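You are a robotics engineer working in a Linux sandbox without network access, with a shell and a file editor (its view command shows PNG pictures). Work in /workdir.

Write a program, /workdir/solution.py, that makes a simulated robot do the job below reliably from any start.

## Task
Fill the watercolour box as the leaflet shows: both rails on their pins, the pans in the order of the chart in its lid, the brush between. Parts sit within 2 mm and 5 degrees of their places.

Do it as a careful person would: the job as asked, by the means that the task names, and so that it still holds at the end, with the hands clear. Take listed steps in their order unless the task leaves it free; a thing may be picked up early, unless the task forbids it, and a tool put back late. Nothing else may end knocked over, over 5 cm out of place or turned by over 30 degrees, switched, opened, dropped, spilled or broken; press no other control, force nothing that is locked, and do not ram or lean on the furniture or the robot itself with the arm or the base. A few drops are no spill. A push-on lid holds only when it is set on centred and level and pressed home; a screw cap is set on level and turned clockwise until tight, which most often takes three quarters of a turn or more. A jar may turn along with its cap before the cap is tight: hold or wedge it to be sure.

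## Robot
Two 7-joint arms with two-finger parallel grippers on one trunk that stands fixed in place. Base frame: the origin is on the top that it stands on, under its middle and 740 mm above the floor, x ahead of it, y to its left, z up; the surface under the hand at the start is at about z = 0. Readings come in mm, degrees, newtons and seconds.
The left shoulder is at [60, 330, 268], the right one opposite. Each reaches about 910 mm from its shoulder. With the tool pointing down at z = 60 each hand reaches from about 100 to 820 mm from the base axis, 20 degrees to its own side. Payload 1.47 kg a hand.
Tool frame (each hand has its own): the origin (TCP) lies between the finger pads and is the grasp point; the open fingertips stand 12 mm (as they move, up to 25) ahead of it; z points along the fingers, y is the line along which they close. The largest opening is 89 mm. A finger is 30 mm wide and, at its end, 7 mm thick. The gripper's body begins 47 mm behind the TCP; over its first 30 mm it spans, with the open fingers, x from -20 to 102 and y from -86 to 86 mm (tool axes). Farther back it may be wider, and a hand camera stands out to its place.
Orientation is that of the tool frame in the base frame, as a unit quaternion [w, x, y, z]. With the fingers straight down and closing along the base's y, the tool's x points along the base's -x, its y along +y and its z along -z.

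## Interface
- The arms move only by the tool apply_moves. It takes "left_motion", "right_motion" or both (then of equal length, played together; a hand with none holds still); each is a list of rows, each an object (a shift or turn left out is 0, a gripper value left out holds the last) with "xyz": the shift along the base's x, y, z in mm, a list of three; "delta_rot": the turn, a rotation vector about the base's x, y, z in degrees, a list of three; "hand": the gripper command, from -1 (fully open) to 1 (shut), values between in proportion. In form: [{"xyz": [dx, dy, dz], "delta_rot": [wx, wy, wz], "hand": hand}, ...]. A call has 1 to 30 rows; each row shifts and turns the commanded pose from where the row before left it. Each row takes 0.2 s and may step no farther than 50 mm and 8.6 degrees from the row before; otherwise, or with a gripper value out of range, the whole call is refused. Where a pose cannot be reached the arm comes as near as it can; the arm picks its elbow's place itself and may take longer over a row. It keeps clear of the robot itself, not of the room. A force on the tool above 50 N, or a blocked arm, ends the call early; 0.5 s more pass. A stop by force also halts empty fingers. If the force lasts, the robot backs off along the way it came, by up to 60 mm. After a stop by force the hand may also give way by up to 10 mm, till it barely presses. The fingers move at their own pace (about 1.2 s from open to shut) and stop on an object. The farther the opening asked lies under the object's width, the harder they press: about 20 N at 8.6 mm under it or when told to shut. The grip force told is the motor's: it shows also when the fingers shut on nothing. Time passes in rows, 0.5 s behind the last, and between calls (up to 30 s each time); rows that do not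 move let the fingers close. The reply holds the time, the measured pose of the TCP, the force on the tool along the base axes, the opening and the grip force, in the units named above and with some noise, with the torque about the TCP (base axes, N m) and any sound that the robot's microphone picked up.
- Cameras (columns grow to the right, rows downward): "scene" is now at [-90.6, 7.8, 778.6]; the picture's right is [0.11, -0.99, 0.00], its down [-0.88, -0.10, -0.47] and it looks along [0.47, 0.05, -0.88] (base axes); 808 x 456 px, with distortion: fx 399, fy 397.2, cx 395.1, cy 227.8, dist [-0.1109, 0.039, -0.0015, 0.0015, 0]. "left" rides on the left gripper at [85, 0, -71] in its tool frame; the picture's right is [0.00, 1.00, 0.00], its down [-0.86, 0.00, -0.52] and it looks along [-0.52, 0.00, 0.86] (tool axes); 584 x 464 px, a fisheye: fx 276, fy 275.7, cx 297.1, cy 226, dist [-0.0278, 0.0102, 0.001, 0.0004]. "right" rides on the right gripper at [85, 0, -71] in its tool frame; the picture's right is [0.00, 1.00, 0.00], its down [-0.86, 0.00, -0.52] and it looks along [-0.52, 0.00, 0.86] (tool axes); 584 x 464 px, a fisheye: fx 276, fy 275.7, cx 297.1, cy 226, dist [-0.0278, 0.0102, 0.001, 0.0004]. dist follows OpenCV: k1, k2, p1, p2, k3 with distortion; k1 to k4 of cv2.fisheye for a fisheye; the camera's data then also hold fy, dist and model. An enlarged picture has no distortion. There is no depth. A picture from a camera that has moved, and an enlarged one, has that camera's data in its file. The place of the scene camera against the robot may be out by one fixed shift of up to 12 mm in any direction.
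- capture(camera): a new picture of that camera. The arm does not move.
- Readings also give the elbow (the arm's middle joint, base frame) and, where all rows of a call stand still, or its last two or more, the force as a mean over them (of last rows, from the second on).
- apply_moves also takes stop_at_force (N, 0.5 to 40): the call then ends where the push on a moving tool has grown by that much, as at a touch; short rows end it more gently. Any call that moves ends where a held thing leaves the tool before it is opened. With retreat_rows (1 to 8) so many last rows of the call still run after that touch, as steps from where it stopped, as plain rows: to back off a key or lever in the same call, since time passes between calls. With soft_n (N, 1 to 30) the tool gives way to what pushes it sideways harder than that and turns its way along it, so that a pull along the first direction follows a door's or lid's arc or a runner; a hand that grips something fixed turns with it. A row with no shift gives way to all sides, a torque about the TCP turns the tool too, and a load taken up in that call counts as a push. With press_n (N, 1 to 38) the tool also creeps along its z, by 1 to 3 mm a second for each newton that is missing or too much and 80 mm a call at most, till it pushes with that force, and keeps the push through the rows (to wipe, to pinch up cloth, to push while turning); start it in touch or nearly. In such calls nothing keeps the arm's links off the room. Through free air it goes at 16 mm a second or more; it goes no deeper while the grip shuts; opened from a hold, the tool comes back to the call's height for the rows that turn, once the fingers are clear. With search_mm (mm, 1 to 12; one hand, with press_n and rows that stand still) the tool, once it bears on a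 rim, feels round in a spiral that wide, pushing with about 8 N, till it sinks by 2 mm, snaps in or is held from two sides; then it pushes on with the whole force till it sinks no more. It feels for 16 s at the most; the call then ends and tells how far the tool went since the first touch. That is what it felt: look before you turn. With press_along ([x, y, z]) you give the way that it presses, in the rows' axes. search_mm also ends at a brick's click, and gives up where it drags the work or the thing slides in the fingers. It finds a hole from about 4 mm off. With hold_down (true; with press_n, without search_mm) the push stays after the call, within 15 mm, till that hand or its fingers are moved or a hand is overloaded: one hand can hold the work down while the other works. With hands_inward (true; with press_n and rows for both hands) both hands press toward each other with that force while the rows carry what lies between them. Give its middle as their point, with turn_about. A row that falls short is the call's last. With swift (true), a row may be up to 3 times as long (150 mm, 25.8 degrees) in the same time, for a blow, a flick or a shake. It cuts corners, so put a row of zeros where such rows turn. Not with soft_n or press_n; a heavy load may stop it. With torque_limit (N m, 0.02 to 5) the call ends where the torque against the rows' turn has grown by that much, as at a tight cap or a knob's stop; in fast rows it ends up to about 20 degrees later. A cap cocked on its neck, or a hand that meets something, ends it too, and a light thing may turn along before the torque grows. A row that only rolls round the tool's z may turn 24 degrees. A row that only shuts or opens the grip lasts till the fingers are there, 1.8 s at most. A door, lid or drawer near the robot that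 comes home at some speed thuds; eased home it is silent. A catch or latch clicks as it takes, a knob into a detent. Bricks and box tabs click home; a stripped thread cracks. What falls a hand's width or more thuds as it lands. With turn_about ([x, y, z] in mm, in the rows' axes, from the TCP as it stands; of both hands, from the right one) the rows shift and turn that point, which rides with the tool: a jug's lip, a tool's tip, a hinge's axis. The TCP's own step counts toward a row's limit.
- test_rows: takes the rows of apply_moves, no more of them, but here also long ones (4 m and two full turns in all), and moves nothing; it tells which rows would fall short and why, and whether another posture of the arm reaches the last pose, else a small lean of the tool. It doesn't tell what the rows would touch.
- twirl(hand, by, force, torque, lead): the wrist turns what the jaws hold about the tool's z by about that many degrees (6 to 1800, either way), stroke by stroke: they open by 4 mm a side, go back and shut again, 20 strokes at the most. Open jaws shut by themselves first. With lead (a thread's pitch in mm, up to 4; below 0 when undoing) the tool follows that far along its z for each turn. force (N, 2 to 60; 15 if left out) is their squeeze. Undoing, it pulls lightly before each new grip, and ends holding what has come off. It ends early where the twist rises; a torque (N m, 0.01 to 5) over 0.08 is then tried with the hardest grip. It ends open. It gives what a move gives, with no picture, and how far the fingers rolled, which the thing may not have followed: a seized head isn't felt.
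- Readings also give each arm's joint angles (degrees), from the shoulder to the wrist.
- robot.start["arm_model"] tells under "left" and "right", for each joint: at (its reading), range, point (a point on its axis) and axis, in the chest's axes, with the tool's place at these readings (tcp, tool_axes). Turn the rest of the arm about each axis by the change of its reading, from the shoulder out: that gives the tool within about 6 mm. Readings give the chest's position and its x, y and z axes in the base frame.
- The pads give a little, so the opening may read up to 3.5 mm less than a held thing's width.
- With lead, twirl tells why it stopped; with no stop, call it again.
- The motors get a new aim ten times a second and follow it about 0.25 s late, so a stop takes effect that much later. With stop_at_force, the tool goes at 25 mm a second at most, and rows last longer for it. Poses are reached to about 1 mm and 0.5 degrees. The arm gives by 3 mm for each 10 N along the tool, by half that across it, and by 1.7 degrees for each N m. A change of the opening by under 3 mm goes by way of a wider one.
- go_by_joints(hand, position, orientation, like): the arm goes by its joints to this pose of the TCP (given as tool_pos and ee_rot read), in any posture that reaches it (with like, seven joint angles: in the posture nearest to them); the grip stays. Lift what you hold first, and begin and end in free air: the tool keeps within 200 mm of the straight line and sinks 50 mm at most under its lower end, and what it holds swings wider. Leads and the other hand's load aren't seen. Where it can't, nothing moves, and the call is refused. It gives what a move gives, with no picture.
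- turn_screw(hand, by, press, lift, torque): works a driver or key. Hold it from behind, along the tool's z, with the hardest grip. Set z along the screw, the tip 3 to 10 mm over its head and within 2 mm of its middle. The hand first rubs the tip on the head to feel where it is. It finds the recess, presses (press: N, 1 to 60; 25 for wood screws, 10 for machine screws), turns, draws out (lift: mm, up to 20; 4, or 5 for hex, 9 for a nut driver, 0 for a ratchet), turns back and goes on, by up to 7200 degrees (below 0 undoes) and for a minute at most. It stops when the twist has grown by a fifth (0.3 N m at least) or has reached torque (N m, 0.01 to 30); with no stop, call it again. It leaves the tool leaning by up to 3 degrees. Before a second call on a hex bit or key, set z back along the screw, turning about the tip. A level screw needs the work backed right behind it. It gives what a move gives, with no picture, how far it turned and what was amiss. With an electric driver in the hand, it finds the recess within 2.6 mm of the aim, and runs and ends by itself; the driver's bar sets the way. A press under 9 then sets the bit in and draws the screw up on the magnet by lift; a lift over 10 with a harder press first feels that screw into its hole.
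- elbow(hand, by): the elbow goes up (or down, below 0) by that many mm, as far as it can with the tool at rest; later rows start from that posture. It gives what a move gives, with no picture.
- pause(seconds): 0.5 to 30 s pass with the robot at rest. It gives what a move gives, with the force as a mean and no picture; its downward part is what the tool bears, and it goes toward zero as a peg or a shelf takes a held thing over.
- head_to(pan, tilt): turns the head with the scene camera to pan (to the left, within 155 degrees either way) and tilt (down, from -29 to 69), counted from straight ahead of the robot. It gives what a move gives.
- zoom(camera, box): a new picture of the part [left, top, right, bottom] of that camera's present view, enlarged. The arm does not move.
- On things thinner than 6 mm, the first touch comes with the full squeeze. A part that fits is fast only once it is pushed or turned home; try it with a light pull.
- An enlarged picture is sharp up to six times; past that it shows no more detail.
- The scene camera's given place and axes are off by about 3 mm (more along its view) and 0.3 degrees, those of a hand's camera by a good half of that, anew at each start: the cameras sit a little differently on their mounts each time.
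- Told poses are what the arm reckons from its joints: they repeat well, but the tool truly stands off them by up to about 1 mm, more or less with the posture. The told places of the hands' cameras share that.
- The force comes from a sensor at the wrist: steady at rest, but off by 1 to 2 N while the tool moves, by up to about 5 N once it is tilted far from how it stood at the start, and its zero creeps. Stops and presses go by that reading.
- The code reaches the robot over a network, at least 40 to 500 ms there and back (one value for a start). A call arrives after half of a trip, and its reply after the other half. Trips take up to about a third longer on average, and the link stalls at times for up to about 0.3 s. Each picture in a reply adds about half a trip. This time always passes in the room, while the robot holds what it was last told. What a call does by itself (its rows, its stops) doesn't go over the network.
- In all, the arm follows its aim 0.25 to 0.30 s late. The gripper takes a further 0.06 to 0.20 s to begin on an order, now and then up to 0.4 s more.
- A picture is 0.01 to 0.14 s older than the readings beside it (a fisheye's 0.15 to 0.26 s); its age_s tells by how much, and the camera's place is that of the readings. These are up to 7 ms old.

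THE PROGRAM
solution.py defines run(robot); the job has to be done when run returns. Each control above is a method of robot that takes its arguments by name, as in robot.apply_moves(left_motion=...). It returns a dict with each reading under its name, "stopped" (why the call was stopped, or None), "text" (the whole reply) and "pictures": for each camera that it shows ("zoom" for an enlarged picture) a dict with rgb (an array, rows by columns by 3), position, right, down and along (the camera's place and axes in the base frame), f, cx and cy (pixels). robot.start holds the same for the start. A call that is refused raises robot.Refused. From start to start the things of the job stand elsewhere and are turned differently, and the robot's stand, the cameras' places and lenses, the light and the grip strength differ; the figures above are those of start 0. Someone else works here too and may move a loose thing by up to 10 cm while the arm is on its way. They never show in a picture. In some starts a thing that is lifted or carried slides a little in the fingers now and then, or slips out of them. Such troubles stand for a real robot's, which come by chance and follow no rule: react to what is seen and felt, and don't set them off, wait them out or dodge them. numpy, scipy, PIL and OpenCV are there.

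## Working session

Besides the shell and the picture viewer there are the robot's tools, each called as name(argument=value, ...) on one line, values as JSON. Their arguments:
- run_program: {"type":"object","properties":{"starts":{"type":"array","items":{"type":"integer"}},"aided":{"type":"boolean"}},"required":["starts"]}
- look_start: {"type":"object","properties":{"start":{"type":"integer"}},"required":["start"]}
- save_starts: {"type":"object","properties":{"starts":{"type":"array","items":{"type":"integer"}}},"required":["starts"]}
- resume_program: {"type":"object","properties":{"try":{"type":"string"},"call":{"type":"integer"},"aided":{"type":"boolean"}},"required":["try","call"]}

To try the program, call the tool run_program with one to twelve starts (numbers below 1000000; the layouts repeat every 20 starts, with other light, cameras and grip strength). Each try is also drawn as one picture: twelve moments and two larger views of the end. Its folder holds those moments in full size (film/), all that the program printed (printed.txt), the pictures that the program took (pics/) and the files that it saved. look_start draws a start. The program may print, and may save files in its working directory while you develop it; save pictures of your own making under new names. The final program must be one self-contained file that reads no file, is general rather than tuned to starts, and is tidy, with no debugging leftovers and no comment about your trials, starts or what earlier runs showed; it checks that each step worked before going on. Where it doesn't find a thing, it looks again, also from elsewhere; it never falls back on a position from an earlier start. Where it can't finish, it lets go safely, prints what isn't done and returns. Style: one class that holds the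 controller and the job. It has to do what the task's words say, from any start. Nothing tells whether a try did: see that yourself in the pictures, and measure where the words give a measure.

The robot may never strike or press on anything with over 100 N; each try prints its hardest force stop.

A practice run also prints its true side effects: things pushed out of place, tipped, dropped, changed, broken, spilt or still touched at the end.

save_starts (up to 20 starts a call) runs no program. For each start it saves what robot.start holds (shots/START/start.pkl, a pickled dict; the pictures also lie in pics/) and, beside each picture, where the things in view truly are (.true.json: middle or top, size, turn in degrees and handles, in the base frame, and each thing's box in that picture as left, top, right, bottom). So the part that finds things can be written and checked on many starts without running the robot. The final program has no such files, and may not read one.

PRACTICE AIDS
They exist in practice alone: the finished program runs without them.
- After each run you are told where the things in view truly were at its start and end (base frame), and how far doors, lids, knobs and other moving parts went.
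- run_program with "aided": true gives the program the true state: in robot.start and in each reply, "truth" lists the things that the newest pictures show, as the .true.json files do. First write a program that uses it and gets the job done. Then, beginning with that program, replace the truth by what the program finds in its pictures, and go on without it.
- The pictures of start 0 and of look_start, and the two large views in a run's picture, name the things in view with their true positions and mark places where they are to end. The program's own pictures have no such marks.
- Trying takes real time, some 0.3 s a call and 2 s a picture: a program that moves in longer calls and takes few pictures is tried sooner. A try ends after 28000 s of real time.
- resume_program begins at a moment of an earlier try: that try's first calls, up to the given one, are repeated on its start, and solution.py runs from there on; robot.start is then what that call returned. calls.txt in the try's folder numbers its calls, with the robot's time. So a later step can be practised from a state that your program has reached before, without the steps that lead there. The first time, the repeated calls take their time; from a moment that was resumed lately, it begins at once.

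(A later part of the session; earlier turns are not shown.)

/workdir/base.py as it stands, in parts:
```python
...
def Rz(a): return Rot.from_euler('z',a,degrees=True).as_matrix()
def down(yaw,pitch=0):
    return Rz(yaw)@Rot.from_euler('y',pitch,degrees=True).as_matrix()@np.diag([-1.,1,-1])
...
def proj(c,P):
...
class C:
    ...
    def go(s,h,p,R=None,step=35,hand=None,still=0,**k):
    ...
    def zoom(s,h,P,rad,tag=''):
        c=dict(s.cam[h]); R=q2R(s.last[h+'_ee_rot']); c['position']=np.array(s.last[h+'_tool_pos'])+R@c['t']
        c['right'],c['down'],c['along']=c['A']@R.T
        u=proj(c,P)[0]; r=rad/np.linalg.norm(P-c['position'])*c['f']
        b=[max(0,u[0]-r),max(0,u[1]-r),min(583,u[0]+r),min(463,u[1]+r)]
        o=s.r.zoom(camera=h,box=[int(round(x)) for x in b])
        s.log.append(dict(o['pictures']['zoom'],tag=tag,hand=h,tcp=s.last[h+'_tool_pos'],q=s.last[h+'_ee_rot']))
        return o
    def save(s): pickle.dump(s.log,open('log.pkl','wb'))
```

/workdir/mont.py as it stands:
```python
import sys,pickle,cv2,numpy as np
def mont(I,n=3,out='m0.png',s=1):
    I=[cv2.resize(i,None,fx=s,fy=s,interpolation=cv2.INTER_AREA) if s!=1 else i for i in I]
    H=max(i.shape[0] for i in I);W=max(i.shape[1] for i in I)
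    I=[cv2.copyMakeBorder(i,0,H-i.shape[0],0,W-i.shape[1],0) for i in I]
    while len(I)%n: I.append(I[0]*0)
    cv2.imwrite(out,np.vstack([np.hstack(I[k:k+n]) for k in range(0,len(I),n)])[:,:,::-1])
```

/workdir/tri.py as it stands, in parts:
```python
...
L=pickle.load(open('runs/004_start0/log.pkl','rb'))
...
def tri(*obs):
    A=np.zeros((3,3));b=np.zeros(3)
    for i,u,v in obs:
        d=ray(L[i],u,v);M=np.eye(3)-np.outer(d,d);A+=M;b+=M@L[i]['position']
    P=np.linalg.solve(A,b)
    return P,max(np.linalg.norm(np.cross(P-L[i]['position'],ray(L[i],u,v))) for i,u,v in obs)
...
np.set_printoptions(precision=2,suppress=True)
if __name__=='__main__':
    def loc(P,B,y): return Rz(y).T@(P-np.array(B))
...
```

```bash
cd /workdir; python3 -c "
import pickle,numpy as np
np.set_printoptions(precision=2,suppress=True)
D=pickle.load(open('runs/006_start0/D.pkl','rb'))
prev=None
for d in D:
    if prev is None or np.abs(d[2]-prev[2]).max()>0.15 or d[3]!=prev[3] or d[0]=='rep': print(d[0],d[1],d[2],d[3])
    prev=d
"
```

```text
arr [0. 0. 0.] [0.2 0.3 0. ] [35.6, 15.3, 23.4, 125.9, -9.4, 40.5, -13.7]
0 [0.16 0.   0.  ] [ 0.1  0.  -0.1] [35.6, 15.2, 23.4, 125.9, -9.4, 40.5, -13.7]
0 [0.64 0.   0.  ] [ 1.2  0.1 -0.2] [35.6, 15.4, 23.3, 125.8, -9.4, 40.6, -13.8]
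0 [0.8 0.  0. ] [ 1.1  0.1 -0.2] [35.6, 15.3, 23.3, 125.8, -9.4, 40.6, -13.8]
0 [1.44 0.   0.  ] [ 2.3  0.  -0.3] [35.5, 15.5, 23.3, 125.7, -9.5, 40.6, -13.9]
0 [2.24 0.   0.  ] [ 3.1  0.2 -0.4] [35.5, 15.6, 23.3, 125.5, -9.5, 40.6, -13.9]
0 [3.04 0.   0.  ] [ 4.2  0.3 -0.5] [35.5, 15.7, 23.2, 125.4, -9.6, 40.7, -14.0]
0 [3.84 0.   0.  ] [ 5.3  0.4 -0.5] [35.4, 15.8, 23.2, 125.2, -9.6, 40.7, -14.1]
0 [3.52 0.   0.  ] [4.  0.4 0.9] [35.4, 15.5, 23.3, 125.4, -9.5, 40.8, -14.1]
0 [3.36 0.   0.  ] [3.9 0.4 0.6] [35.4, 15.5, 23.3, 125.4, -9.5, 40.8, -14.1]
0 [2.72 0.   0.  ] [2.9 0.1 0.5] [35.5, 15.4, 23.3, 125.5, -9.4, 40.7, -14.0]
0 [2.56 0.   0.  ] [ 3.2 -0.1  0.4] [35.4, 15.5, 23.3, 125.5, -9.4, 40.7, -14.0]
0 [2.08 0.   0.  ] [ 2.3 -0.1  0.3] [35.5, 15.4, 23.3, 125.7, -9.4, 40.7, -13.9]
0 [1.92 0.   0.  ] [ 2.4 -0.2  0.3] [35.5, 15.4, 23.3, 125.6, -9.4, 40.7, -14.0]
0 [1.28 0.   0.  ] [ 1.3 -0.1  0.4] [35.5, 15.3, 23.4, 125.8, -9.4, 40.6, -13.9]
0 [0.48 0.   0.  ] [ 0.1 -0.3  0.4] [35.6, 15.2, 23.4, 125.9, -9.4, 40.6, -13.8]
1 [0.   0.16 0.  ] [0.1 0.8 0.2] [35.7, 15.3, 23.4, 125.7, -9.4, 40.6, -13.7]
1 [0.   0.96 0.  ] [0.1 1.6 0.4] [35.8, 15.5, 23.4, 125.6, -9.5, 40.7, -13.6]
1 [0.   1.12 0.  ] [0.2 1.6 0.5] [35.7, 15.4, 23.4, 125.6, -9.5, 40.7, -13.6]
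1 [0.   1.76 0.  ] [-0.3  2.7  0.1] [35.8, 15.6, 23.4, 125.4, -9.6, 40.8, -13.4]
1 [0.   2.56 0.  ] [-0.3  3.9  0.1] [35.9, 15.7, 23.4, 125.2, -9.6, 40.8, -13.3]
1 [0.   3.36 0.  ] [-0.2  4.   0.1] [35.9, 15.8, 23.4, 125.2, -9.7, 40.8, -13.3]
1 [0.   3.52 0.  ] [-0.2  4.6 -0.1] [36.0, 15.9, 23.4, 125.0, -9.7, 40.9, -13.2]
1 [0.   3.04 0.  ] [-0.1  3.7  0. ] [35.9, 15.7, 23.4, 125.2, -9.6, 40.8, -13.3]
1 [0.   2.88 0.  ] [-0.2  3.8  0. ] [35.9, 15.7, 23.4, 125.2, -9.7, 40.8, -13.3]
1 [0.   2.24 0.  ] [0.  2.6 0.1] [35.8, 15.6, 23.4, 125.4, -9.6, 40.7, -13.4]
1 [0.   1.44 0.  ] [0.2 1.5 0.2] [35.7, 15.5, 23.4, 125.6, -9.5, 40.7, -13.5]
1 [0.   0.64 0.  ] [0.2 0.6 0. ] [35.6, 15.3, 23.4, 125.8, -9.5, 40.6, -13.6]
1 [0.   0.32 0.  ] [0.2 0.6 0. ] [35.7, 15.3, 23.4, 125.8, -9.5, 40.6, -13.6]
1 [0. 0. 0.] [0.2 0.6 0. ] [35.6, 15.3, 23.4, 125.8, -9.5, 40.6, -13.6]
2 [0.   0.   0.32] [0.2 0.6 0. ] [35.7, 15.3, 23.4, 125.8, -9.5, 40.6, -13.6]
2 [0.   0.   0.48] [ 0.2 -0.5  1.1] [35.5, 15.1, 23.5, 125.9, -9.3, 40.7, -13.8]
2 [0.   0.   1.28] [ 0.4 -0.2  1.9] [35.5, 15.0, 23.5, 125.9, -9.2, 40.8, -13.9]
2 [0.   0.   2.08] [ 0.3 -0.5  2.8] [35.5, 14.8, 23.5, 125.9, -9.1, 41.0, -13.9]
2 [0.   0.   2.88] [ 0.5 -0.2  3.9] [35.4, 14.7, 23.6, 125.8, -9.1, 41.1, -14.0]
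2 [0.   0.   3.52] [ 0.3 -0.2  4.8] [35.4, 14.6, 23.6, 125.8, -9.0, 41.2, -14.1]
2 [0.  0.  3.2] [ 0.2 -0.4  3.8] [35.4, 14.7, 23.6, 125.8, -9.1, 41.1, -14.0]
2 [0.  0.  2.4] [ 0.4 -0.4  2.8] [35.5, 14.9, 23.5, 125.8, -9.2, 40.9, -13.9]
2 [0.   0.   2.24] [ 0.4 -0.5  2.8] [35.5, 14.9, 23.5, 125.9, -9.2, 40.9, -13.9]
2 [0.   0.   1.44] [ 0.2 -0.1  1.7] [35.5, 15.0, 23.5, 125.9, -9.3, 40.8, -13.9]
2 [0.   0.   0.64] [ 0.4 -0.4  0.8] [35.5, 15.1, 23.5, 125.9, -9.3, 40.6, -13.8]
rep [0. 0. 0.] [0.3 0.3 0.2] [35.6, 15.3, 23.5, 125.8, -9.4, 40.6, -13.7]
rep [0. 0. 0.] [0.4 0.7 0.5] [35.6, 15.3, 23.5, 125.8, -9.5, 40.6, -13.7]
rep [0. 0. 0.] [0.  0.5 0.6] [35.5, 15.2, 23.6, 125.8, -9.4, 40.7, -13.7]
rep [0. 0. 0.] [0.3 0.3 0.4] [35.5, 15.2, 23.6, 125.8, -9.4, 40.6, -13.7]
rep [0. 0. 0.] [ 0.1 -0.1  0. ] [35.4, 15.3, 23.6, 125.9, -9.5, 40.6, -13.7]
rep [0. 0. 0.] [ 0.3  0.4 -0.2] [35.4, 15.4, 23.6, 125.8, -9.5, 40.6, -13.6]
rep [0. 0. 0.] [0.  0.  0.6] [35.3, 15.2, 23.7, 125.9, -9.5, 40.7, -13.7]
rep [0. 0. 0.] [0.3 0.2 0.1] [35.3, 15.3, 23.7, 125.9, -9.5, 40.6, -13.7]
```

```bash
cd /workdir; cat > cal1.py <<'E'
# development: free fit of dimensions + camera mount from the multi-view close-ups
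from tri import *
from scipy.optimize import least_squares
from scipy.ndimage import gaussian_filter1d
def rect(c,z,x0,x1,y0,y1,B,yaw,res=0.25):
    X,Y=np.meshgrid(np.arange(x0,x1,res),np.arange(y1,y0,-res))
    P=np.stack([X,Y,X*0+z],-1).reshape(-1,3)@Rz(yaw).T+B
    u=proj(c,P).reshape(*X.shape,2).astype(np.float32)
    return cv2.remap(c['rgb'],u[...,0],u[...,1],cv2.INTER_LINEAR)
def grid(im,x0,y1,res,st=10):
    im=im.copy()
    for x in range(-200,201,st):
        u=int((x-x0)/res)
        if 0<=u<im.shape[1]: im[::8,u]=(255,0,0); cv2.putText(im,str(x),(u-8,10),0,.35,(255,255,0))
    for y in range(-200,251,st):
        v=int((y1-y)/res)
        if 0<=v<im.shape[0]: im[v,::8]=(255,0,0); cv2.putText(im,str(y),(0,v),0,.35,(255,255,0))
    return im
if __name__=='__main__':
    import json
    c=json.load(open('runs/003_start0/pics/009_zoom.json')); c['rgb']=cv2.imread('runs/003_start0/pics/009_zoom.png')[:,:,::-1].copy()
    B=np.array([308,77,0.])
    I=[grid(rect(k,4,-110,110,-80,220,B,-101,0.3),-110,220,.3) for k in (c,L[4])]
    mont(I,2)
E
python3 cal1.py
```

```text
(no output)
```

View /workdir/m0.png

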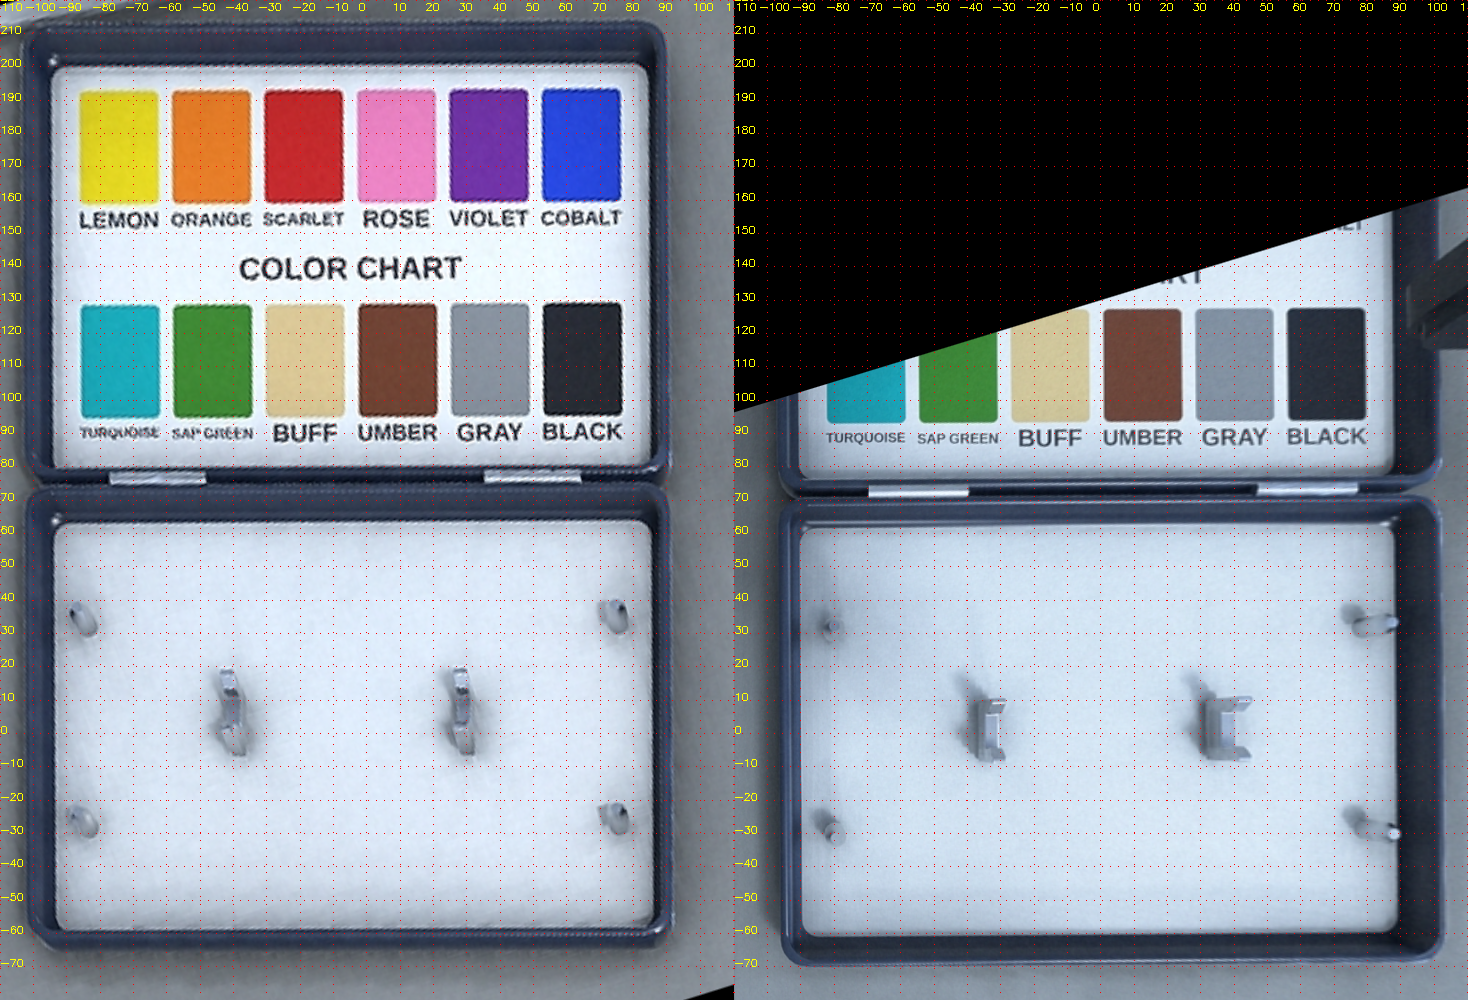

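```bash
cd /workdir; cat > vis.py <<'E'
import cv2
import numpy as np
from types import SimpleNamespace as NS
from scipy.ndimage import gaussian_filter1d
from scipy.spatial.transform import Rotation

EX, EY, EZ = np.eye(3)
def pose(xyz=(0,0,0), yaw=0.0):
    T=np.eye(4); T[:3,:3]=Rotation.from_euler('z',yaw,degrees=True).as_matrix(); T[:3,3]=xyz; return T
def twist(v):
    T=pose(v[:3]); T[:3,:3]=Rotation.from_rotvec(v[3:],degrees=True).as_matrix(); return T
def untwist(T): return np.r_[T[:3,3],Rotation.from_matrix(T[:3,:3]).as_rotvec(degrees=True)]
def apply(T,P): return np.asarray(P,float)@T[:3,:3].T+T[:3,3]
def unit(v): return v/(np.linalg.norm(v,axis=-1,keepdims=True)+1e-12)
inv=np.linalg.inv
def yaw_of(T): return np.degrees(np.arctan2(T[1,0],T[0,0]))
def mkview(p,fix=None):
    T=pose(p['position']); U,_,V=np.linalg.svd(np.array([p['right'],p['down'],p['along']],float).T); T[:3,:3]=U@V
    if fix is not None: T=T@fix
    rgb=p['rgb'].astype(np.float32)
    return NS(T=T,f=p['f'],c=np.array([p['cx'],p['cy']]),rgb=rgb,grey=cv2.GaussianBlur(rgb.mean(2),(0,0),0.6))
def project(v,P):
    q=apply(inv(v.T),P); return q[...,:2]/np.maximum(q[...,2:],1e-3)*v.f+v.c
def sample(img,u):
    u=u.astype(np.float32); return cv2.remap(img,u[...,0],u[...,1],cv2.INTER_LINEAR,borderMode=cv2.BORDER_REPLICATE)
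def edge_model(segs,step):
    rows=[]
    for k,s in enumerate(segs):
        a,b,bright=map(lambda x:np.array(x,float),s[:3]); o=s[3] if len(s)>3 else {}
        n=max(1,int(round(np.linalg.norm(b-a)/step)))
        for t in (np.arange(n)+.5)/n:
            rows.append(np.r_[a+t*(b-a),(b-a)/(2*n),bright,o.get('face',(0,0,0)),o.get('r',0),o.get('w',1),o.get('g',k)])
    m=np.array(rows); return NS(P=m[:,:3],half=m[:,3:6],bright=m[:,6:9],face=m[:,9:12],r=m[:,12],w=m[:,13],g=m[:,14])
def hidden(eye,P,blocks):
    out=np.zeros(len(P),bool)
    for T,lo,hi in blocks:
        Ti=inv(T); a=apply(Ti,eye); d=apply(Ti,P)-a; d[np.abs(d)<1e-9]=1e-9
        t0,t1=(np.array(lo)-a)/d,(np.array(hi)-a)/d
        near,far=np.minimum(t0,t1).max(1),np.maximum(t0,t1).min(1)
        out|=(near<far)&(near<1)&(far>0)
    return out
def measure(v,m,T,reach,blocks=(),soft=0.12,floor=4):
    """returns points, plane normals, offsets (mm), strengths, visible"""
    R=T[:3,:3]; eye=v.T[:3,3]
    P=apply(T,m.P); H=m.half@R.T; ray=unit(P-eye)
    n=unit(np.cross(H,ray)); lean=np.sum(n*(m.bright@R.T),1); n*=np.sign(lean)[:,None]
    P=P+n*m.r[:,None]
    ok=(np.sum(-ray*(m.face@R.T),1)>0.06)|~m.face.any(1)
    ok&=np.abs(lean)>0.1
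    step=min(0.06,reach/6) if reach<1.3 else reach/20
    k=int((reach+3*soft)/step)+2; s=np.arange(-k,k+1)*step
    Q=P[:,None,None]+np.linspace(-.85,.85,7)[None,:,None,None]*H[:,None,None]+s[None,None,:,None]*n[:,None,None]
    u=project(v,Q); h,w=v.grey.shape
    ok&=((u>1)&(u<[w-2,h-2])).all((1,2,3))
    ok&=~(hidden(eye,P-H,blocks)|hidden(eye,P+H,blocks))
    prof=sample(v.grey,u.reshape(len(P),-1,2)).reshape(u.shape[:3]).mean(1)
    px=np.linalg.norm(P-eye,axis=1)/v.f
    g=gaussian_filter1d(prof,max(soft/step,.8),axis=1,order=1,mode='nearest')/step
    g*=2.5*np.hypot(soft,px)[:,None]
    peak=(g[:,1:-1]>=g[:,:-2])&(g[:,1:-1]>g[:,2:])&(np.abs(s[1:-1])<=reach)
    sc=np.where(peak,g[:,1:-1]*(1-.5*(s[1:-1]/reach)**2),-1e9); i=sc.argmax(1)+1; j=np.arange(len(P))
    a,b,c=g[j,i-1],g[j,i],g[j,i+1]
    off=s[i]+step*.5*(a-c)/np.minimum(a-2*b+c,-1e-9)
    strength=np.where(peak.any(1)&(b>floor),b,0)
    return NS(P=P,n=n,off=np.where(strength>0,off,0),strength=strength,ok=ok,px=px)
def fit(views,m,T0,sigma,reaches=(.8,.5,.35),blocks=(),start=None,**kw):
    T=T0 if start is None else start; prior=np.diag(1/np.array(sigma,float)**2)
    for reach in reaches:
        E=[measure(v,m,T,reach,blocks,**kw) for v in views]
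        cat=lambda k:np.concatenate([getattr(e,k) for e in E])
        ok,st,off=cat('ok'),cat('strength'),cat('off'); Ti=inv(T)
        P,n=apply(Ti,cat('P')),cat('n')@T[:3,:3]
        J=np.hstack([n,np.radians(np.cross(P,n))])
        noise=np.hypot(.08,.5*cat('px'))
        base=ok*np.tile(m.w,len(views))*np.minimum(st/15,1)/noise**2
        d0=untwist(inv(T0)@T); x=np.zeros(6)
        for scale in np.geomspace(reach,np.maximum(reach/4,np.median(noise)),6):
            r=off-J@x; w=base/(1+(r/scale)**2)**2
            A=J.T@(J*w[:,None])+prior; x=np.linalg.solve(A,J.T@(w*off)-prior@d0)
        T=T@twist(x)
    r=off-J@x; good=ok&(st>0)&(np.abs(r)<2*noise)
    return NS(T=T,share=good.sum()/max(ok.sum(),1),count=int(good.sum()),info=A,r=r,ok=ok,good=good,st=st,E=E)
def draw(v,m,f,k=0,im=None):
    im=v.rgb.astype(np.uint8).copy() if im is None else im; N=len(m.P); e=f.E[k]; s=slice(k*N,(k+1)*N)
    u=project(v,e.P+e.n*(e.off-f.r[s])[:,None])
    for p,o,g in zip(u,f.ok[s],f.good[s]):
        if o: cv2.circle(im,(int(p[0]*16),int(p[1]*16)),20,(0,255,0) if g else (255,0,0),-1,cv2.LINE_AA,4)
    return im
def rect_edges(cx,cy,a,b,z,sign,trim,**o):
    """sign +1: brighter outside"""
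    out=[]
    for s in (-1,1):
        out.append(((cx+s*a,cy-b+trim,z),(cx+s*a,cy+b-trim,z),s*sign*EX,dict(o)))
        out.append(((cx-a+trim,cy+s*b,z),(cx+a-trim,cy+s*b,z),s*sign*EY,dict(o)))
    return out
def box_model(a=89,b=61,z=4,ra=93.5,rb=65.5,rz=18.5,rr=1.5,pitch=27.5,sa=11.75,sb=16.75,y1=110,y2=174,zl=4,chart=True):
    S=[]
    for s in (-1,1):
        for ax,ot,h,rh,ln in ((EX,EY,a,ra,b),(EY,EX,b,rb,a)):
            F=unit(-s*ax*(rz-z)+EZ*(rh-rr-h)); g=0 if ax is EX else 1
            S.append((s*ax*h-ot*(ln-7)+EZ*z,s*ax*h+ot*(ln-7)+EZ*z,-s*ax,dict(face=F,g=g)))
            S.append((s*ax*rh-ot*(ln-12)+EZ*rz,s*ax*rh+ot*(ln-12)+EZ*rz,-s*ax,dict(face=-F,r=rr,g=2+g)))
    if chart:
        for y in (y1,y2):
            for i in range(6): S+=rect_edges((i-2.5)*pitch,y,sa,sb,zl,1,3,g=4)
    return edge_model(S,8)
E
cat > cal2.py <<'E'
from vis import *
from mont import *
from scipy.optimize import least_squares
np.set_printoptions(precision=2,suppress=True,linewidth=150)
L=pickle.load(open('runs/004_start0/log.pkl','rb'))
idx=(0,4,8,9)
B=pose((309,75.5,0),-101); m=box_model()
I=[]
for i in idx:
    v=mkview(L[i]); f=fit([v],m,B,(5,5,2,1,1,2),(3,2,1,.6,.6)); print(untwist(f.T),f.share,f.count,[(g,np.round(np.median(f.r[f.good&(m.g==g)]),2)) for g in range(5) if (f.good&(m.g==g)).any()]); I.append(draw(v,m,f))
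mont(I,2)
names=dict(a=89,b=61,ra=93.5,rb=65.5,rz=18.5,pitch=27.5,sa=11.75,sb=16.75,y1=110,zl=4)
x=np.r_[np.zeros(6),np.zeros(6),list(names.values())]
def build(x): return twist(x[:6]),B@twist(x[6:12]),box_model(**dict(zip(names,x[12:])))
for it,reach in enumerate((3,2,1,.6,.6)):
    F,T,m=build(x); V=[mkview(L[i],F) for i in idx]; E=[measure(v,m,T,reach) for v in V]
    Q=[apply(inv(v.T),e.P+e.n*e.off[:,None]) for v,e in zip(V,E)]; N=[e.n@v.T[:3,:3] for v,e in zip(V,E)]
    base=[mkview(L[i]).T for i in idx]
    def res(y):
        F,T,m2=build(y); out=[]
        for b,q,n,e in zip(base,Q,N,E):
            P=apply(inv(b@F)@T,m2.P)+n*m2.r[:,None]
            out.append((np.sum((P-q)*n,1))[e.ok&(e.strength>0)]/.1)
        return np.r_[np.concatenate(out),y[:3]/1.5,y[3:6]/.15,(y[12:]-list(names.values()))/1]
    x=least_squares(res,x,loss='cauchy',f_scale=reach*3).x
print('mount',x[:6],'box',untwist(build(x)[1]),dict(zip(names,x[12:].round(2))),np.median(np.abs(res(x)))*.1)
pickle.dump(x[:6],open('fix0.pkl','wb'))
E
python3 cal2.py
```

```text
[ 308.27   78.23    0.7    -0.14    0.3  -100.55] 0.993421052631579 151 [(0, np.float64(0.01)), (1, np.float64(-0.02)), (4, np.float64(0.06))]
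[ 309.27   77.85    1.03    0.22   -0.03 -100.54] 0.8407079646017699 95 [(0, np.float64(0.03)), (1, np.float64(-0.05)), (4, np.float64(-0.04))]
[ 309.51   77.03    1.48    0.95   -0.05 -100.66] 0.8478260869565217 78 [(0, np.float64(-0.09)), (1, np.float64(0.07)), (4, np.float64(-0.05))]
[ 308.25   76.77    0.68    0.31   -0.27 -100.58] 0.8407079646017699 95 [(0, np.float64(0.03)), (1, np.float64(-0.01)), (4, np.float64(-0.02))]Traceback (most recent call last):
  File "/workdir/cal2.py", line 25, in <module>
    x=least_squares(res,x,loss='cauchy',f_scale=reach*3).x
      ~~~~~~~~~~~~~^^^^^^^^^^^^^^^^^^^^^^^^^^^^^^^^^^^^^
    return func(*args, **kwargs)
    vector_fun = VectorFunction(
        fun_wrapped,
    ...<6 lines>...
        workers=workers
    )
    self.J, dct = approx_derivative(
                  ~~~~~~~~~~~~~~~~~^
        self.fun_wrapped, self.x, f0=self.f, **finite_diff_options
        ^^^^^^^^^^^^^^^^^^^^^^^^^^^^^^^^^^^^^^^^^^^^^^^^^^^^^^^^^^
    )
    ^
    J, _nfev = _dense_difference(fun_wrapped, x0, f0, h,
               ~~~~~~~~~~~~~~~~~^^^^^^^^^^^^^^^^^^^^^^^^
                             use_one_sided, method,
                             ^^^^^^^^^^^^^^^^^^^^^^
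                             mf)
                             ^^^
    df = [f_eval - f0 for f_eval in f_evals]
                                    ^^^^^^^
    f = np.atleast_1d(self.fun(x, *self.args, **self.kwargs))
                      ~~~~~~~~^^^^^^^^^^^^^^^^^^^^^^^^^^^^^^
    return np.atleast_1d(self.fun(x))
                         ~~~~~~~~^^^
    return self.f(x, *self.args, **self.kwargs)
           ~~~~~~^^^^^^^^^^^^^^^^^^^^^^^^^^^^^^
  File "/workdir/cal2.py", line 22, in res
    P=apply(inv(b@F)@T,m2.P)+n*m2.r[:,None]
                             ~^~~~~~~~~~~~~
ValueError: operands could not be broadcast together with shapes (250,3) (252,1) 
```

```bash
cd /workdir; sed -i 's/for ax,ot,h,rh,ln in ((EX,EY,a,ra,b),(EY,EX,b,rb,a))/for ax,ot,h,rh,ln in ((EX,EY,a,ra,61),(EY,EX,b,rb,89))/' vis.py; python3 cal2.py | tail -1
cat > cal3.py <<'E'
from vis import *
from mont import *
np.set_printoptions(precision=2,suppress=True,linewidth=150)
L=pickle.load(open('runs/004_start0/log.pkl','rb')); F=twist(pickle.load(open('fix0.pkl','rb')))
def prof(v,T,a,b,z,n=15,across=(0,0)):
    t=np.linspace(0,1,int(np.linalg.norm(np.subtract(b,a))/.02))
    P=np.array([[np.r_[np.array(a)+s*np.subtract(b,a)+k*np.array(across),z] for s in t] for k in np.linspace(-1,1,n)])
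    p=sample(v.grey,project(v,apply(T,P))).mean(0); g=gaussian_filter1d(p,5,order=1)/.02*.3
    ax=0 if a[0]!=b[0] else 1
    return [(round(float(P[n//2,i,ax]),2),int(g[i])) for i in range(1,len(g)-1) if abs(g[i])>5 and abs(g[i])>=abs(g[i-1]) and abs(g[i])>abs(g[i+1])]
T=pose((437.5,-171.1,0.),-92.9)
for i in (10,11,12,13,14,15):
    v=mkview(L[i],F); print(i,'cam',apply(inv(T),v.T[:3,3]))
    lo,hi={10:(-90,90),11:(35,90),12:(-30,35),13:(-90,90),14:(45,90),15:(-26,26)}[i]
    print('  x',prof(v,T,(lo,0),(hi,0),8,across=(0,10)) if i>12 else prof(v,T,(lo,10),(hi,10),8,across=(0,4)))
    x=58.5 if i in (11,14) else 11.7
    print('  y',prof(v,T,(x,-24),(x,24),8,across=(5,0)))
T=pose((306.8,-176.4,0),-115.1)
for i in (16,17):
    v=mkview(L[i],F); print(i,'cam',apply(inv(T),v.T[:3,3]))
    print('  x',prof(v,T,(-13,0),(13,0),13,across=(0,10)));print('  y',prof(v,T,(0,-19),(0,19),13,across=(6,0)))
E
python3 cal3.py
```

```text
[ 308.25   76.77    0.68    0.31   -0.27 -100.58] 0.8407079646017699 95 [(0, np.float64(0.03)), (1, np.float64(-0.01)), (4, np.float64(-0.02))]Traceback (most recent call last):
  File "/workdir/cal2.py", line 25, in <module>
    x=least_squares(res,x,loss='cauchy',f_scale=reach*3).x
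      ~~~~~~~~~~~~~^^^^^^^^^^^^^^^^^^^^^^^^^^^^^^^^^^^^^
    return func(*args, **kwargs)
    result = trf(vector_fun.fun, vector_fun.jac, x0, f0, J0, lb, ub, ftol, xtol,
                 gtol, max_nfev, x_scale, loss_function, tr_solver,
                 tr_options.copy(), verbose, callback=callback_wrapped)
    return trf_no_bounds(
        fun, jac, x0, f0, J0, ftol, xtol, gtol, max_nfev, x_scale,
        loss_function, tr_solver, tr_options, verbose, callback=callback)
    f_new = fun(x_new)
    self._update_fun()
    ~~~~~~~~~~~~~~~~^^
    self.f = self.fun_wrapped(xp_copy(self.x))
             ~~~~~~~~~~~~~~~~^^^^^^^^^^^^^^^^^
    return np.atleast_1d(self.fun(x))
                         ~~~~~~~~^^^
    return self.f(x, *self.args, **self.kwargs)
           ~~~~~~^^^^^^^^^^^^^^^^^^^^^^^^^^^^^^
  File "/workdir/cal2.py", line 22, in res
    P=apply(inv(b@F)@T,m2.P)+n*m2.r[:,None]
                             ~^~~~~~~~~~~~~
ValueError: operands could not be broadcast together with shapes (250,3) (802,1) 
Traceback (most recent call last):
  File "/workdir/cal3.py", line 4, in <module>
    L=pickle.load(open('runs/004_start0/log.pkl','rb')); F=twist(pickle.load(open('fix0.pkl','rb')))
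                                                                             ~~~~^^^^^^^^^^^^^^^^^
FileNotFoundError: [Errno 2] No such file or directory: 'fix0.pkl'
```

```bash
cd /workdir; sed -i "s/n=max(1,int(round(np.linalg.norm(b-a)\/step)))/n=o.get('n') or max(1,int(round(np.linalg.norm(b-a)\/step)))/; s/zl,1,3,g=4)/zl,1,3,g=4,n=2)/" vis.py; python3 cal2.py | tail -1; python3 cal3.py
```

```text
mount [-32.19  -0.5   12.22  -0.05  11.24 -18.36] box [308.54  77.73 -11.59   0.06   0.1  -79.06] {'a': np.float64(89.72), 'b': np.float64(61.54), 'ra': np.float64(93.5), 'rb': np.float64(65.5), 'rz': np.float64(18.5), 'pitch': np.float64(27.74), 'sa': np.float64(11.8), 'sb': np.float64(17.0), 'y1': np.float64(109.63), 'zl': np.float64(4.75)} 0.04871987839742425
10 cam [-79.   -33.02 160.48]
  x [(-11.69, 7), (-11.07, 7), (-10.77, 7), (11.25, 8), (11.97, 8), (34.67, 8), (34.89, 8), (35.13, 8), (35.33, 8), (35.55, 8), (35.77, 8), (58.4, 12), (58.92, 12), (59.38, 12), (70.26, -9)]
  y [(-16.3, 6), (-15.3, 8), (-14.58, 6), (-12.2, -6), (-10.69, -5), (23.08, -7), (23.36, -7), (23.72, -8)]
11 cam [-11.09 -33.39 115.08]
  x [(56.05, 7), (56.55, 9), (57.15, 8), (67.65, -8), (68.63, -8), (69.25, -7), (69.77, -8), (70.07, -7)]
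  y [(-23.84, 7), (-23.32, 8), (-22.52, 7), (-22.2, 5), (-20.06, -6), (-19.42, -6), (-18.72, -7), (-18.36, -7), (10.89, 6), (13.64, -9), (14.7, -18), (15.7, -7), (16.1, -7)]
12 cam [-79.11 -32.62 114.87]
  x [(-13.03, 10), (-12.31, 8), (-11.81, 10), (3.85, -6), (4.47, -5), (8.99, 9), (9.35, 9), (9.85, 9), (10.45, 10)]
  y [(-15.56, 7), (-15.4, 7), (-14.92, 7), (-14.2, 8), (-13.92, 6), (-11.67, -8), (-11.49, -8), (-11.21, -8), (-10.61, -10), (-10.41, -10), (-9.71, -10), (-9.43, -10), (22.9, -9), (23.48, -8), (23.78, -8)]
13 cam [ 32.54 -79.9  160.74]
  x [(81.86, -5)]
  y [(-22.58, 5), (-21.96, 7), (-21.16, 5), (-20.9, 5), (-18.5, -7), (14.6, 7), (14.88, 7), (15.38, 6), (17.38, -7), (18.18, -7), (19.4, -6)]
14 cam [100.46 -80.4  115.25]
  x [(67.09, 5), (68.63, -6), (69.19, -5), (78.57, -6), (80.2, -5), (81.08, -6), (82.18, -5), (83.34, -6), (84.2, 11), (84.98, -6), (85.54, -5), (86.12, -5), (86.66, -5), (87.22, -5), (87.76, -5), (88.34, -6), (88.9, -5)]
  y [(2.05, 6), (2.95, 5), (3.61, 6), (6.39, -8), (7.11, -8), (7.59, -8), (8.13, -8)]
15 cam [ 31.46 -80.27 114.95]
  x [(-22.34, 5), (-21.76, 5), (-3.43, 5)]
  y [(-23.8, 6), (-23.34, 6), (-22.26, 5), (-20.86, 6), (-19.86, -6), (-19.7, -6), (6.95, -5), (11.37, 6), (11.73, 5), (12.6, 5), (12.72, 5), (13.14, 5), (13.56, 5), (15.2, -7), (15.78, -8), (16.24, -7), (16.6, -7), (17.0, -8)]
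16 cam [ 33.16 -80.06 118.09]
  x [(-10.48, 5), (-9.88, 5), (-6.05, -6), (-5.21, 6), (-4.77, -8), (-4.23, -8), (5.97, 10)]
  y [(-18.48, -6), (-16.96, 5), (-16.34, -6), (-14.76, 5), (-14.14, -6), (-12.56, 5), (-12.12, -5), (-10.46, 5), (-9.86, -5), (-8.39, 6), (-7.71, -6), (-5.53, -6), (4.35, 8), (4.69, 8), (5.03, 8), (8.59, 8), (9.17, -6), (9.47, -6), (9.84, -6), (10.22, -5)]
17 cam [-78.71 -32.89 118.24]
  x [(-12.76, -12), (-3.21, 6), (-2.63, 6), (5.33, -5), (5.89, -5)]
  y [(-17.76, 7), (-17.42, 6), (-17.1, 7), (-12.54, -6), (-12.2, -7), (-6.45, 5), (12.72, 10), (13.04, 10), (13.8, -5), (14.16, -5)]
```

```bash
cd /workdir; python3 - <<'E'
s=open('cal2.py').read()
s=s.replace("return np.r_[np.concatenate(out),y[:3]/1.5,","r=np.concatenate(out); k=reach*3; r=np.sign(r)*k*np.sqrt(np.log1p((r/k)**2))\n        return np.r_[r,y[8]/.3,y[:3]/1.5,").replace(",loss='cauchy',f_scale=reach*3","")
open('cal2.py','w').write(s)
E
python3 cal2.py | tail -1; python3 cal3.py
```

```text
mount [-0.88  0.14 -0.96 -0.08  0.13 -0.15] box [ 308.85   77.36   -0.06    0.1     0.13 -100.33] {'a': np.float64(89.73), 'b': np.float64(61.56), 'ra': np.float64(93.5), 'rb': np.float64(65.5), 'rz': np.float64(18.5), 'pitch': np.float64(27.76), 'sa': np.float64(11.8), 'sb': np.float64(16.97), 'y1': np.float64(109.62), 'zl': np.float64(4.7)} 0.09723714417544153
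10 cam [-85.25  -1.67 172.  ]
  x [(-86.88, -7), (-86.16, 69), (-73.18, -14), (-72.46, 24), (-71.88, 25), (-69.5, 7), (-68.94, -27), (-49.94, -6), (-47.86, 30), (-45.26, -22), (-26.83, -7), (-24.19, 29), (-21.79, -13), (-3.99, -12), (-2.81, 5), (-0.53, 23), (1.87, -12), (18.87, -5), (20.19, -8), (22.87, 24), (25.51, -8), (40.99, -6), (46.44, 26), (48.94, -9), (64.28, -5), (64.72, -5), (65.86, -8), (70.3, 22), (73.16, -5), (82.24, -18), (82.4, -18)]
  y [(-19.12, 45), (-16.36, -23), (-15.54, -19), (-14.34, 5), (-12.24, 5), (16.6, 17), (17.32, 7), (20.22, -45)]
11 cam [-17.34  -2.04 126.6 ]
  x [(38.48, -5), (42.4, -9), (43.4, -9), (43.7, 7), (45.9, 28), (46.52, 17), (48.2, 10), (48.52, -44), (64.83, -12), (65.49, -11), (66.15, -12), (66.47, 24), (66.75, -5), (69.71, 30), (72.75, -32), (82.78, -77)]
  y [(-19.24, 100), (-16.44, -30), (-15.62, -34), (-14.74, 5), (-6.95, 5), (16.04, -5), (16.46, 34), (17.38, 19), (20.26, -82)]
12 cam [-85.37  -1.28 126.4 ]
  x [(-27.24, -7), (-26.24, -13), (-25.96, 8), (-23.82, 25), (-23.22, 21), (-21.52, 8), (-21.18, -42), (-20.8, 7), (-4.47, -11), (-3.53, -11), (-3.21, 19), (-2.93, -9), (0.13, 30), (2.23, 13), (2.57, -31), (18.49, -14), (19.24, -17), (19.62, 24), (19.92, -7), (24.1, 28), (26.0, 8), (26.34, -21)]
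  y [(-18.74, 96), (-15.94, -37), (-15.54, 9), (-15.08, -54), (-12.3, 9), (-11.65, 6), (16.56, -5), (16.98, 36), (17.88, 14), (20.8, -80)]
13 cam [  1.23 -86.27 172.3 ]
  x [(-84.18, 41), (-80.7, -6), (-74.08, 5), (-72.48, 12), (-69.7, -19), (-48.42, 16), (-46.1, -15), (-44.87, -5), (-24.87, 21), (-22.53, -9), (-21.73, -12), (-1.27, 28), (1.25, -19), (20.29, -6), (21.71, 15), (22.59, 22), (24.93, -18), (43.35, -6), (44.79, 9), (46.14, 27), (48.54, -14), (66.38, -7), (69.72, 30), (72.62, -15), (80.74, 5), (84.28, -38)]
  y [(-21.72, 14), (-21.24, 8), (-18.92, 32), (-16.04, -32), (13.58, -5), (17.42, 20), (20.46, -38)]
14 cam [ 69.14 -86.73 126.8 ]
  x [(45.42, 43), (47.84, -18), (48.4, -6), (48.78, -22), (49.2, 7), (67.69, -13), (68.35, -7), (69.05, 54), (69.41, 30), (71.77, -16), (72.25, -32), (72.61, 6), (75.75, -7), (76.75, -5), (81.04, 5), (82.0, 11), (82.36, 5), (85.64, -92)]
  y [(-23.54, -14), (-23.16, 75), (-22.8, -9), (-21.98, 18), (-21.6, -35), (-21.24, 8), (-19.18, 30), (-16.24, -49), (-15.74, 7), (11.07, -6), (12.26, -6), (12.94, -16), (13.28, 12), (13.54, -7), (17.1, 27), (20.2, -72)]
15 cam [  0.14 -86.62 126.5 ]
  x [(-24.74, 33), (-24.38, 19), (-22.3, -13), (-21.78, -6), (-21.34, -25), (-20.96, 7), (-2.65, -5), (-2.01, -14), (-1.09, 54), (-0.73, 23), (1.59, -41), (1.97, 9), (20.96, -10), (21.86, 39), (22.92, 32), (25.28, -34)]
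  y [(-22.98, -12), (-22.62, 32), (-21.48, 34), (-21.04, -53), (-20.66, 5), (-18.64, 36), (-18.06, -9), (-15.7, -47), (-15.16, 6), (13.5, -18), (13.9, 11), (17.8, 26), (20.82, -67)]
16 cam [  1.86 -86.39 129.7 ]
  x [(-9.68, 129), (-8.56, -142), (-8.16, 18), (9.24, -23), (9.64, 143), (10.76, -103)]
  y [(-14.74, 61), (-13.64, -122), (-13.3, 6), (16.32, -28), (16.8, 128), (17.94, -90)]
17 cam [-85.08  -1.58 129.8 ]
  x [(-8.64, 78), (-7.54, -108), (-7.16, 14), (10.14, -23), (10.6, 113), (11.72, -66)]
  y [(-15.34, 93), (-14.22, -133), (-13.82, 31), (15.68, -17), (16.1, 125), (17.2, -94)]
```

```bash
cd /workdir; cat >> vis.py <<'E'
def pan_model():
    S=rect_edges(0,0,9,15,13,1,1.5,g=0)+rect_edges(0,0,10,16,13,-1,1.5,g=1)
    return edge_model(S,3)
def rail_model():
    S=[]
    for i in range(6):
        x=(i-2.5)*23.4
        S+=rect_edges(x,0,10.5+.15,16.5+.15,8,1,2,g=0)
    for s in (-1,1):
        S.append(((-70,s*19.5,8),(70,s*19.5,8),-s*EY,dict(g=1)))
        S.append(((s*86,-17,3),(s*86,17,3),-s*EX,dict(g=2)))
    return edge_model(S,5)
E
cat base.py vis.py > solution.py; cat >> solution.py <<'E'
def run(robot):
    np.set_printoptions(precision=2,suppress=True,linewidth=150)
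    c=C(robot); h='right'
    c.go('left',[400,450,300])
    B=pose((308.6,77.3,0),-100.5)
    c.go(h,[350,0,150],down(-50))
    c.go(h,[308,77,150],down(-101))
    def tcp(): return np.array(c.last[h+'_tool_pos'])
    def grip(w):
        c.last=robot.apply_moves(right_motion=[dict(hand=float(np.clip(1-w/44.5,-1,1)))]); return c.last['right_opening']
    def Z(P,r,tag):
        c.zoom(h,np.array(P,float),r,tag); c.log[-1]['op']=c.last['right_opening']; return mkview(c.log[-1])
    c.go(h,[308,77,90],still=1)
    v=Z([308,77,10],80,'box')
    for w,zc in ((89,12.6),(75,17.8),(60,21.5),(45,24),(36,24.7),(30,25),(20,25.3),(9,25.2),(0,25)):
        c.go(h,[308,77,60]); op=grip(w)
        if w in(89,60,36): Z(tcp()+[0,0,-zc+8],w/2+18,'fing')
        c.go(h,[308,77,zc+6.5],still=1); rec=[]
        for k in range(9):
            o=c.go(h,c.p[h]+[0,0,-.7],still=2); rec.append((o['right_tool_pos'][2],o['right_mean force'][2]))
            if abs(rec[-1][1])>7: break
        print(w,op,rec)
        if w==36: Z([308,77,4],60,'touch')
    c.go(h,[308,77,90])
    P=pose((306.8,-176.4,0),-115.1); m=pan_model()
    c.go(h,[306,-177,90],down(-115)); grip(44)
    for yaw in (-115,-205,-295,-205,-115):
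        c.go(h,[306,-177,65],down(yaw),still=1)
        if yaw==-205: continue
        v=Z([306,-177,10],25,'pan'); f=fit([v],m,P,(3,3,2,.3,.3,3),(2,.8,.5,.3)); print(yaw,untwist(f.T),f.share)
    P=f.T
    for d,off in ((7,0),(4,0),(3,0),(2,0),(7,16),(7,19),(7,21)):
        R=down(yaw_of(P)); p=apply(P,[off,0,0]); p[2]=13-d+25
        grip(40); c.go(h,p+[0,0,15],R); c.go(h,p,still=1); print('at',tcp()-p)
        op=grip(24 if d!=4 else 28); print(d,off,'opening',op,c.last['right_grip_force'],c.last['right_ft_force'])
        v=Z(apply(P,[0,0,10]),28,'held0'); c.go(h,p+[0,0,20],still=1)
        v=Z(apply(P,[0,0,30]),28,'held1')
        c.go(h,p+[0,0,.3],still=1); grip(40); c.go(h,p+[0,0,35],still=1)
        v=Z(apply(P,[0,0,10]),25,'pan'); f=fit([v],m,P,(3,3,2,.3,.3,3),(2,.8,.5,.3)); P=f.T; print(untwist(P),f.share)
    c.save()
E
```

```text
(no output)
```

run_program(starts=[0], aided=true)

```text
start 0: the program ran to its end; ended at 180 s after 163 calls; force stops 2, the hardest at 53 N; side effects: none; picture: runs/007_start0/film.png
truly, at the start (base frame, mm): watercolour box middle [308.0, 77.0, 10.0], turned -101.0 degrees; pan rail middle [435.0, 263.0, 4.0], turned -90.0 degrees; pan rail middle [437.0, -171.0, 4.0], turned -93.0 degrees; yellow paint pan middle [333.0, 311.0, 7.0], turned -85.0 degrees; orange paint pan middle [358.0, -72.0, 7.0], turned -117.0 degrees; red paint pan middle [306.0, -177.0, 7.0], turned -115.0 degrees; pink paint pan middle [167.0, 141.0, 7.0], turned -117.0 degrees; purple paint pan middle [374.0, 262.0, 7.0], turned -176.0 degrees; blue paint pan middle [147.0, 19.0, 7.0], turned -78.0 degrees; teal paint pan middle [210.0, -150.0, 7.0], turned -114.0 degrees; green paint pan middle [305.0, 253.0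, 7.0], turned -62.0 degrees; beige paint pan middle [224.0, 227.0, 7.0], turned -97.0 degrees; brown paint pan middle [285.0, -128.0, 7.0], turned -84.0 degrees; grey paint pan middle [280.0, 304.0, 7.0], turned -64.0 degrees; black paint pan middle [377.0, -179.0, 7.0], turned -53.0 degrees; travel brush middle [497.0, 236.0, 17.0], turned -101.0 degrees
truly, at the end (base frame, mm): watercolour box middle [243.0, 82.0, 10.0], turned -96.0 degrees; pan rail middle [435.0, 263.0, 4.0], turned -90.0 degrees; pan rail middle [437.0, -171.0, 4.0], turned -93.0 degrees; yellow paint pan middle [333.0, 311.0, 7.0], turned -85.0 degrees; orange paint pan middle [358.0, -72.0, 7.0], turned -117.0 degrees; red paint pan middle [314.0, -180.0, 7.0], turned -115.0 degrees; pink paint pan middle [162.0, 141.0, 7.0], turned -115.0 degrees; purple paint pan middle [374.0, 262.0, 7.0], turned -176.0 degrees; blue paint pan middle [147.0, 19.0, 7.0], turned -78.0 degrees; teal paint pan middle [210.0, -150.0, 7.0], turned -114.0 degrees; green paint pan middle [305.0, 253.0, 7.0], turned -62.0 degrees; beige paint pan middle [224.0, 227.0, 7.0], turned -97.0 degrees; brown paint pan middle [285.0, -128.0, 7.0], turned -84.0 degrees; grey paint pan middle [280.0, 304.0, 7.0], turned -64.0 degrees; black paint pan middle [377.0, -179.0, 7.0], turned -53.0 degrees; travel brush middle [497.0, 236.0, 17.0], turned -101.0 degrees
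89 88.8 [(18.4, -0.11), (18.4, 0.08), (17.2, -0.09), (16.6, 0.62), (16.6, 0.73), (16.4, 2.27), (16.3, 4.97), (16.3, 4.91), (16.2, 7.24)]
75 74.7 [(23.4, -0.52), (23.4, -0.46), (22.6, -0.21), (21.5, 0.29), (21.5, 0.36), (21.3, 1.89), (21.0, 4.37), (21.0, 4.47), (20.9, 6.84)]
STOP stopped in row 2 (right hand): the held thing left the tool; the commanded pose is now the measured one
60 59.9 [(7.2, 20.18)]
STOP stopped in row 1 (right hand): the held thing left the tool; the commanded pose is now the measured one
STOP stopped in row 2 (right hand): the force on the tool passed its limit at 53 N (the readings are from after the stop); the commanded pose is now the measured one
45 45.1 [(27.7, 2.43), (27.6, 4.52), (27.6, 4.75), (27.6, 7.1)]
36 35.9 [(28.8, 2.42), (28.7, 4.97), (28.7, 5.06), (28.6, 7.48)]
30 30.0 [(29.1, 2.61), (29.0, 4.84), (29.0, 6.8), (29.0, 7.18)]
20 20.0 [(29.4, 1.84), (29.3, 4.81), (29.3, 6.92), (29.3, 7.28)]
9 10.0 [(37.6, 16.2)]
STOP stopped in row 1 (right hand): the held thing left the tool; the commanded pose is now the measured one
STOP stopped in row 2 (right hand): the force on the tool passed its limit at 50 N (the readings are from after the stop); the commanded pose is now the measured one
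0 0.0 [(38.9, 2.87), (38.9, 5.13), (38.9, 7.39)]
-115 [ 307.68 -177.4     0.78    0.08    0.07 -114.83] 1.0
-295 [ 305.82 -177.46    1.1     0.04    0.   -114.75] 1.0
-115 [ 308.09 -177.54    0.58    0.06    0.07 -114.86] 1.0
at [4.31 6.84 7.1 ]
7 0 opening 24.4 0.1 [0.1, 0.0, 0.1]
[ 309.17 -178.01    0.99    0.07    0.1  -114.82] 1.0
at [4.43 6.41 6.3 ]
4 0 opening 28.5 0.0 [-0.2, 0.0, -0.3]
[ 309.07 -177.95    0.87    0.06    0.12 -114.8 ] 1.0
at [4.13 6.75 6.9 ]
3 0 opening 24.4 0.0 [0.0, 0.3, -0.2]
[ 309.02 -178.11    0.82    0.05    0.14 -114.83] 1.0
at [3.88 6.71 6.4 ]
2 0 opening 24.4 0.1 [-0.2, 0.0, -0.2]
[ 308.84 -177.99    0.91    0.04    0.15 -114.83] 1.0
at [4.08 6.21 6.3 ]
7 16 opening 24.4 0.3 [0.1, 0.2, 2.2]
[ 310.37 -179.17    0.94    0.05    0.17 -114.48] 1.0
at [4.3  6.46 6.8 ]
7 19 opening 24.4 0.1 [0.2, 0.4, 0.8]
[ 312.72 -179.2     0.76    0.04    0.21 -114.84] 0.7333333333333333
at [3.9  6.36 6.2 ]
7 21 opening 24.4 0.8 [0.0, -0.4, 0.7]
[ 313.69 -179.5     1.23    0.02    0.23 -114.81] 0.7333333333333333
```

```bash
cd /workdir; python3 -c "
from mont import *
L=pickle.load(open('runs/007_start0/log.pkl','rb'))
print([(i,l['tag'],l['f'],l['op'],l['tcp']) for i,l in enumerate(L[:6])])
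g=lambda i:(255*(L[i]['rgb']/255.)**.55).astype(np.uint8)
mont([cv2.resize(g(1),None,fx=1.4,fy=1.4,interpolation=cv2.INTER_CUBIC),cv2.resize(g(3),None,fx=1.4,fy=1.4,interpolation=cv2.INTER_CUBIC)],2)
"
```

```text
[(0, 'box', 524.9, 88.8, [307.4, 77.5, 90.3]), (1, 'fing', 324.7, 88.8, [307.6, 77.4, 60.4]), (2, 'fing', 571.9, 59.9, [306.4, 76.7, 30.2]), (3, 'fing', 863.4, 35.9, [311.3, 82.8, 56.8]), (4, 'touch', 486.0, 35.9, [311.5, 83.7, 28.6]), (5, 'pan', 1845.7, 44.0, [310.6, -170.1, 71.6])]
```

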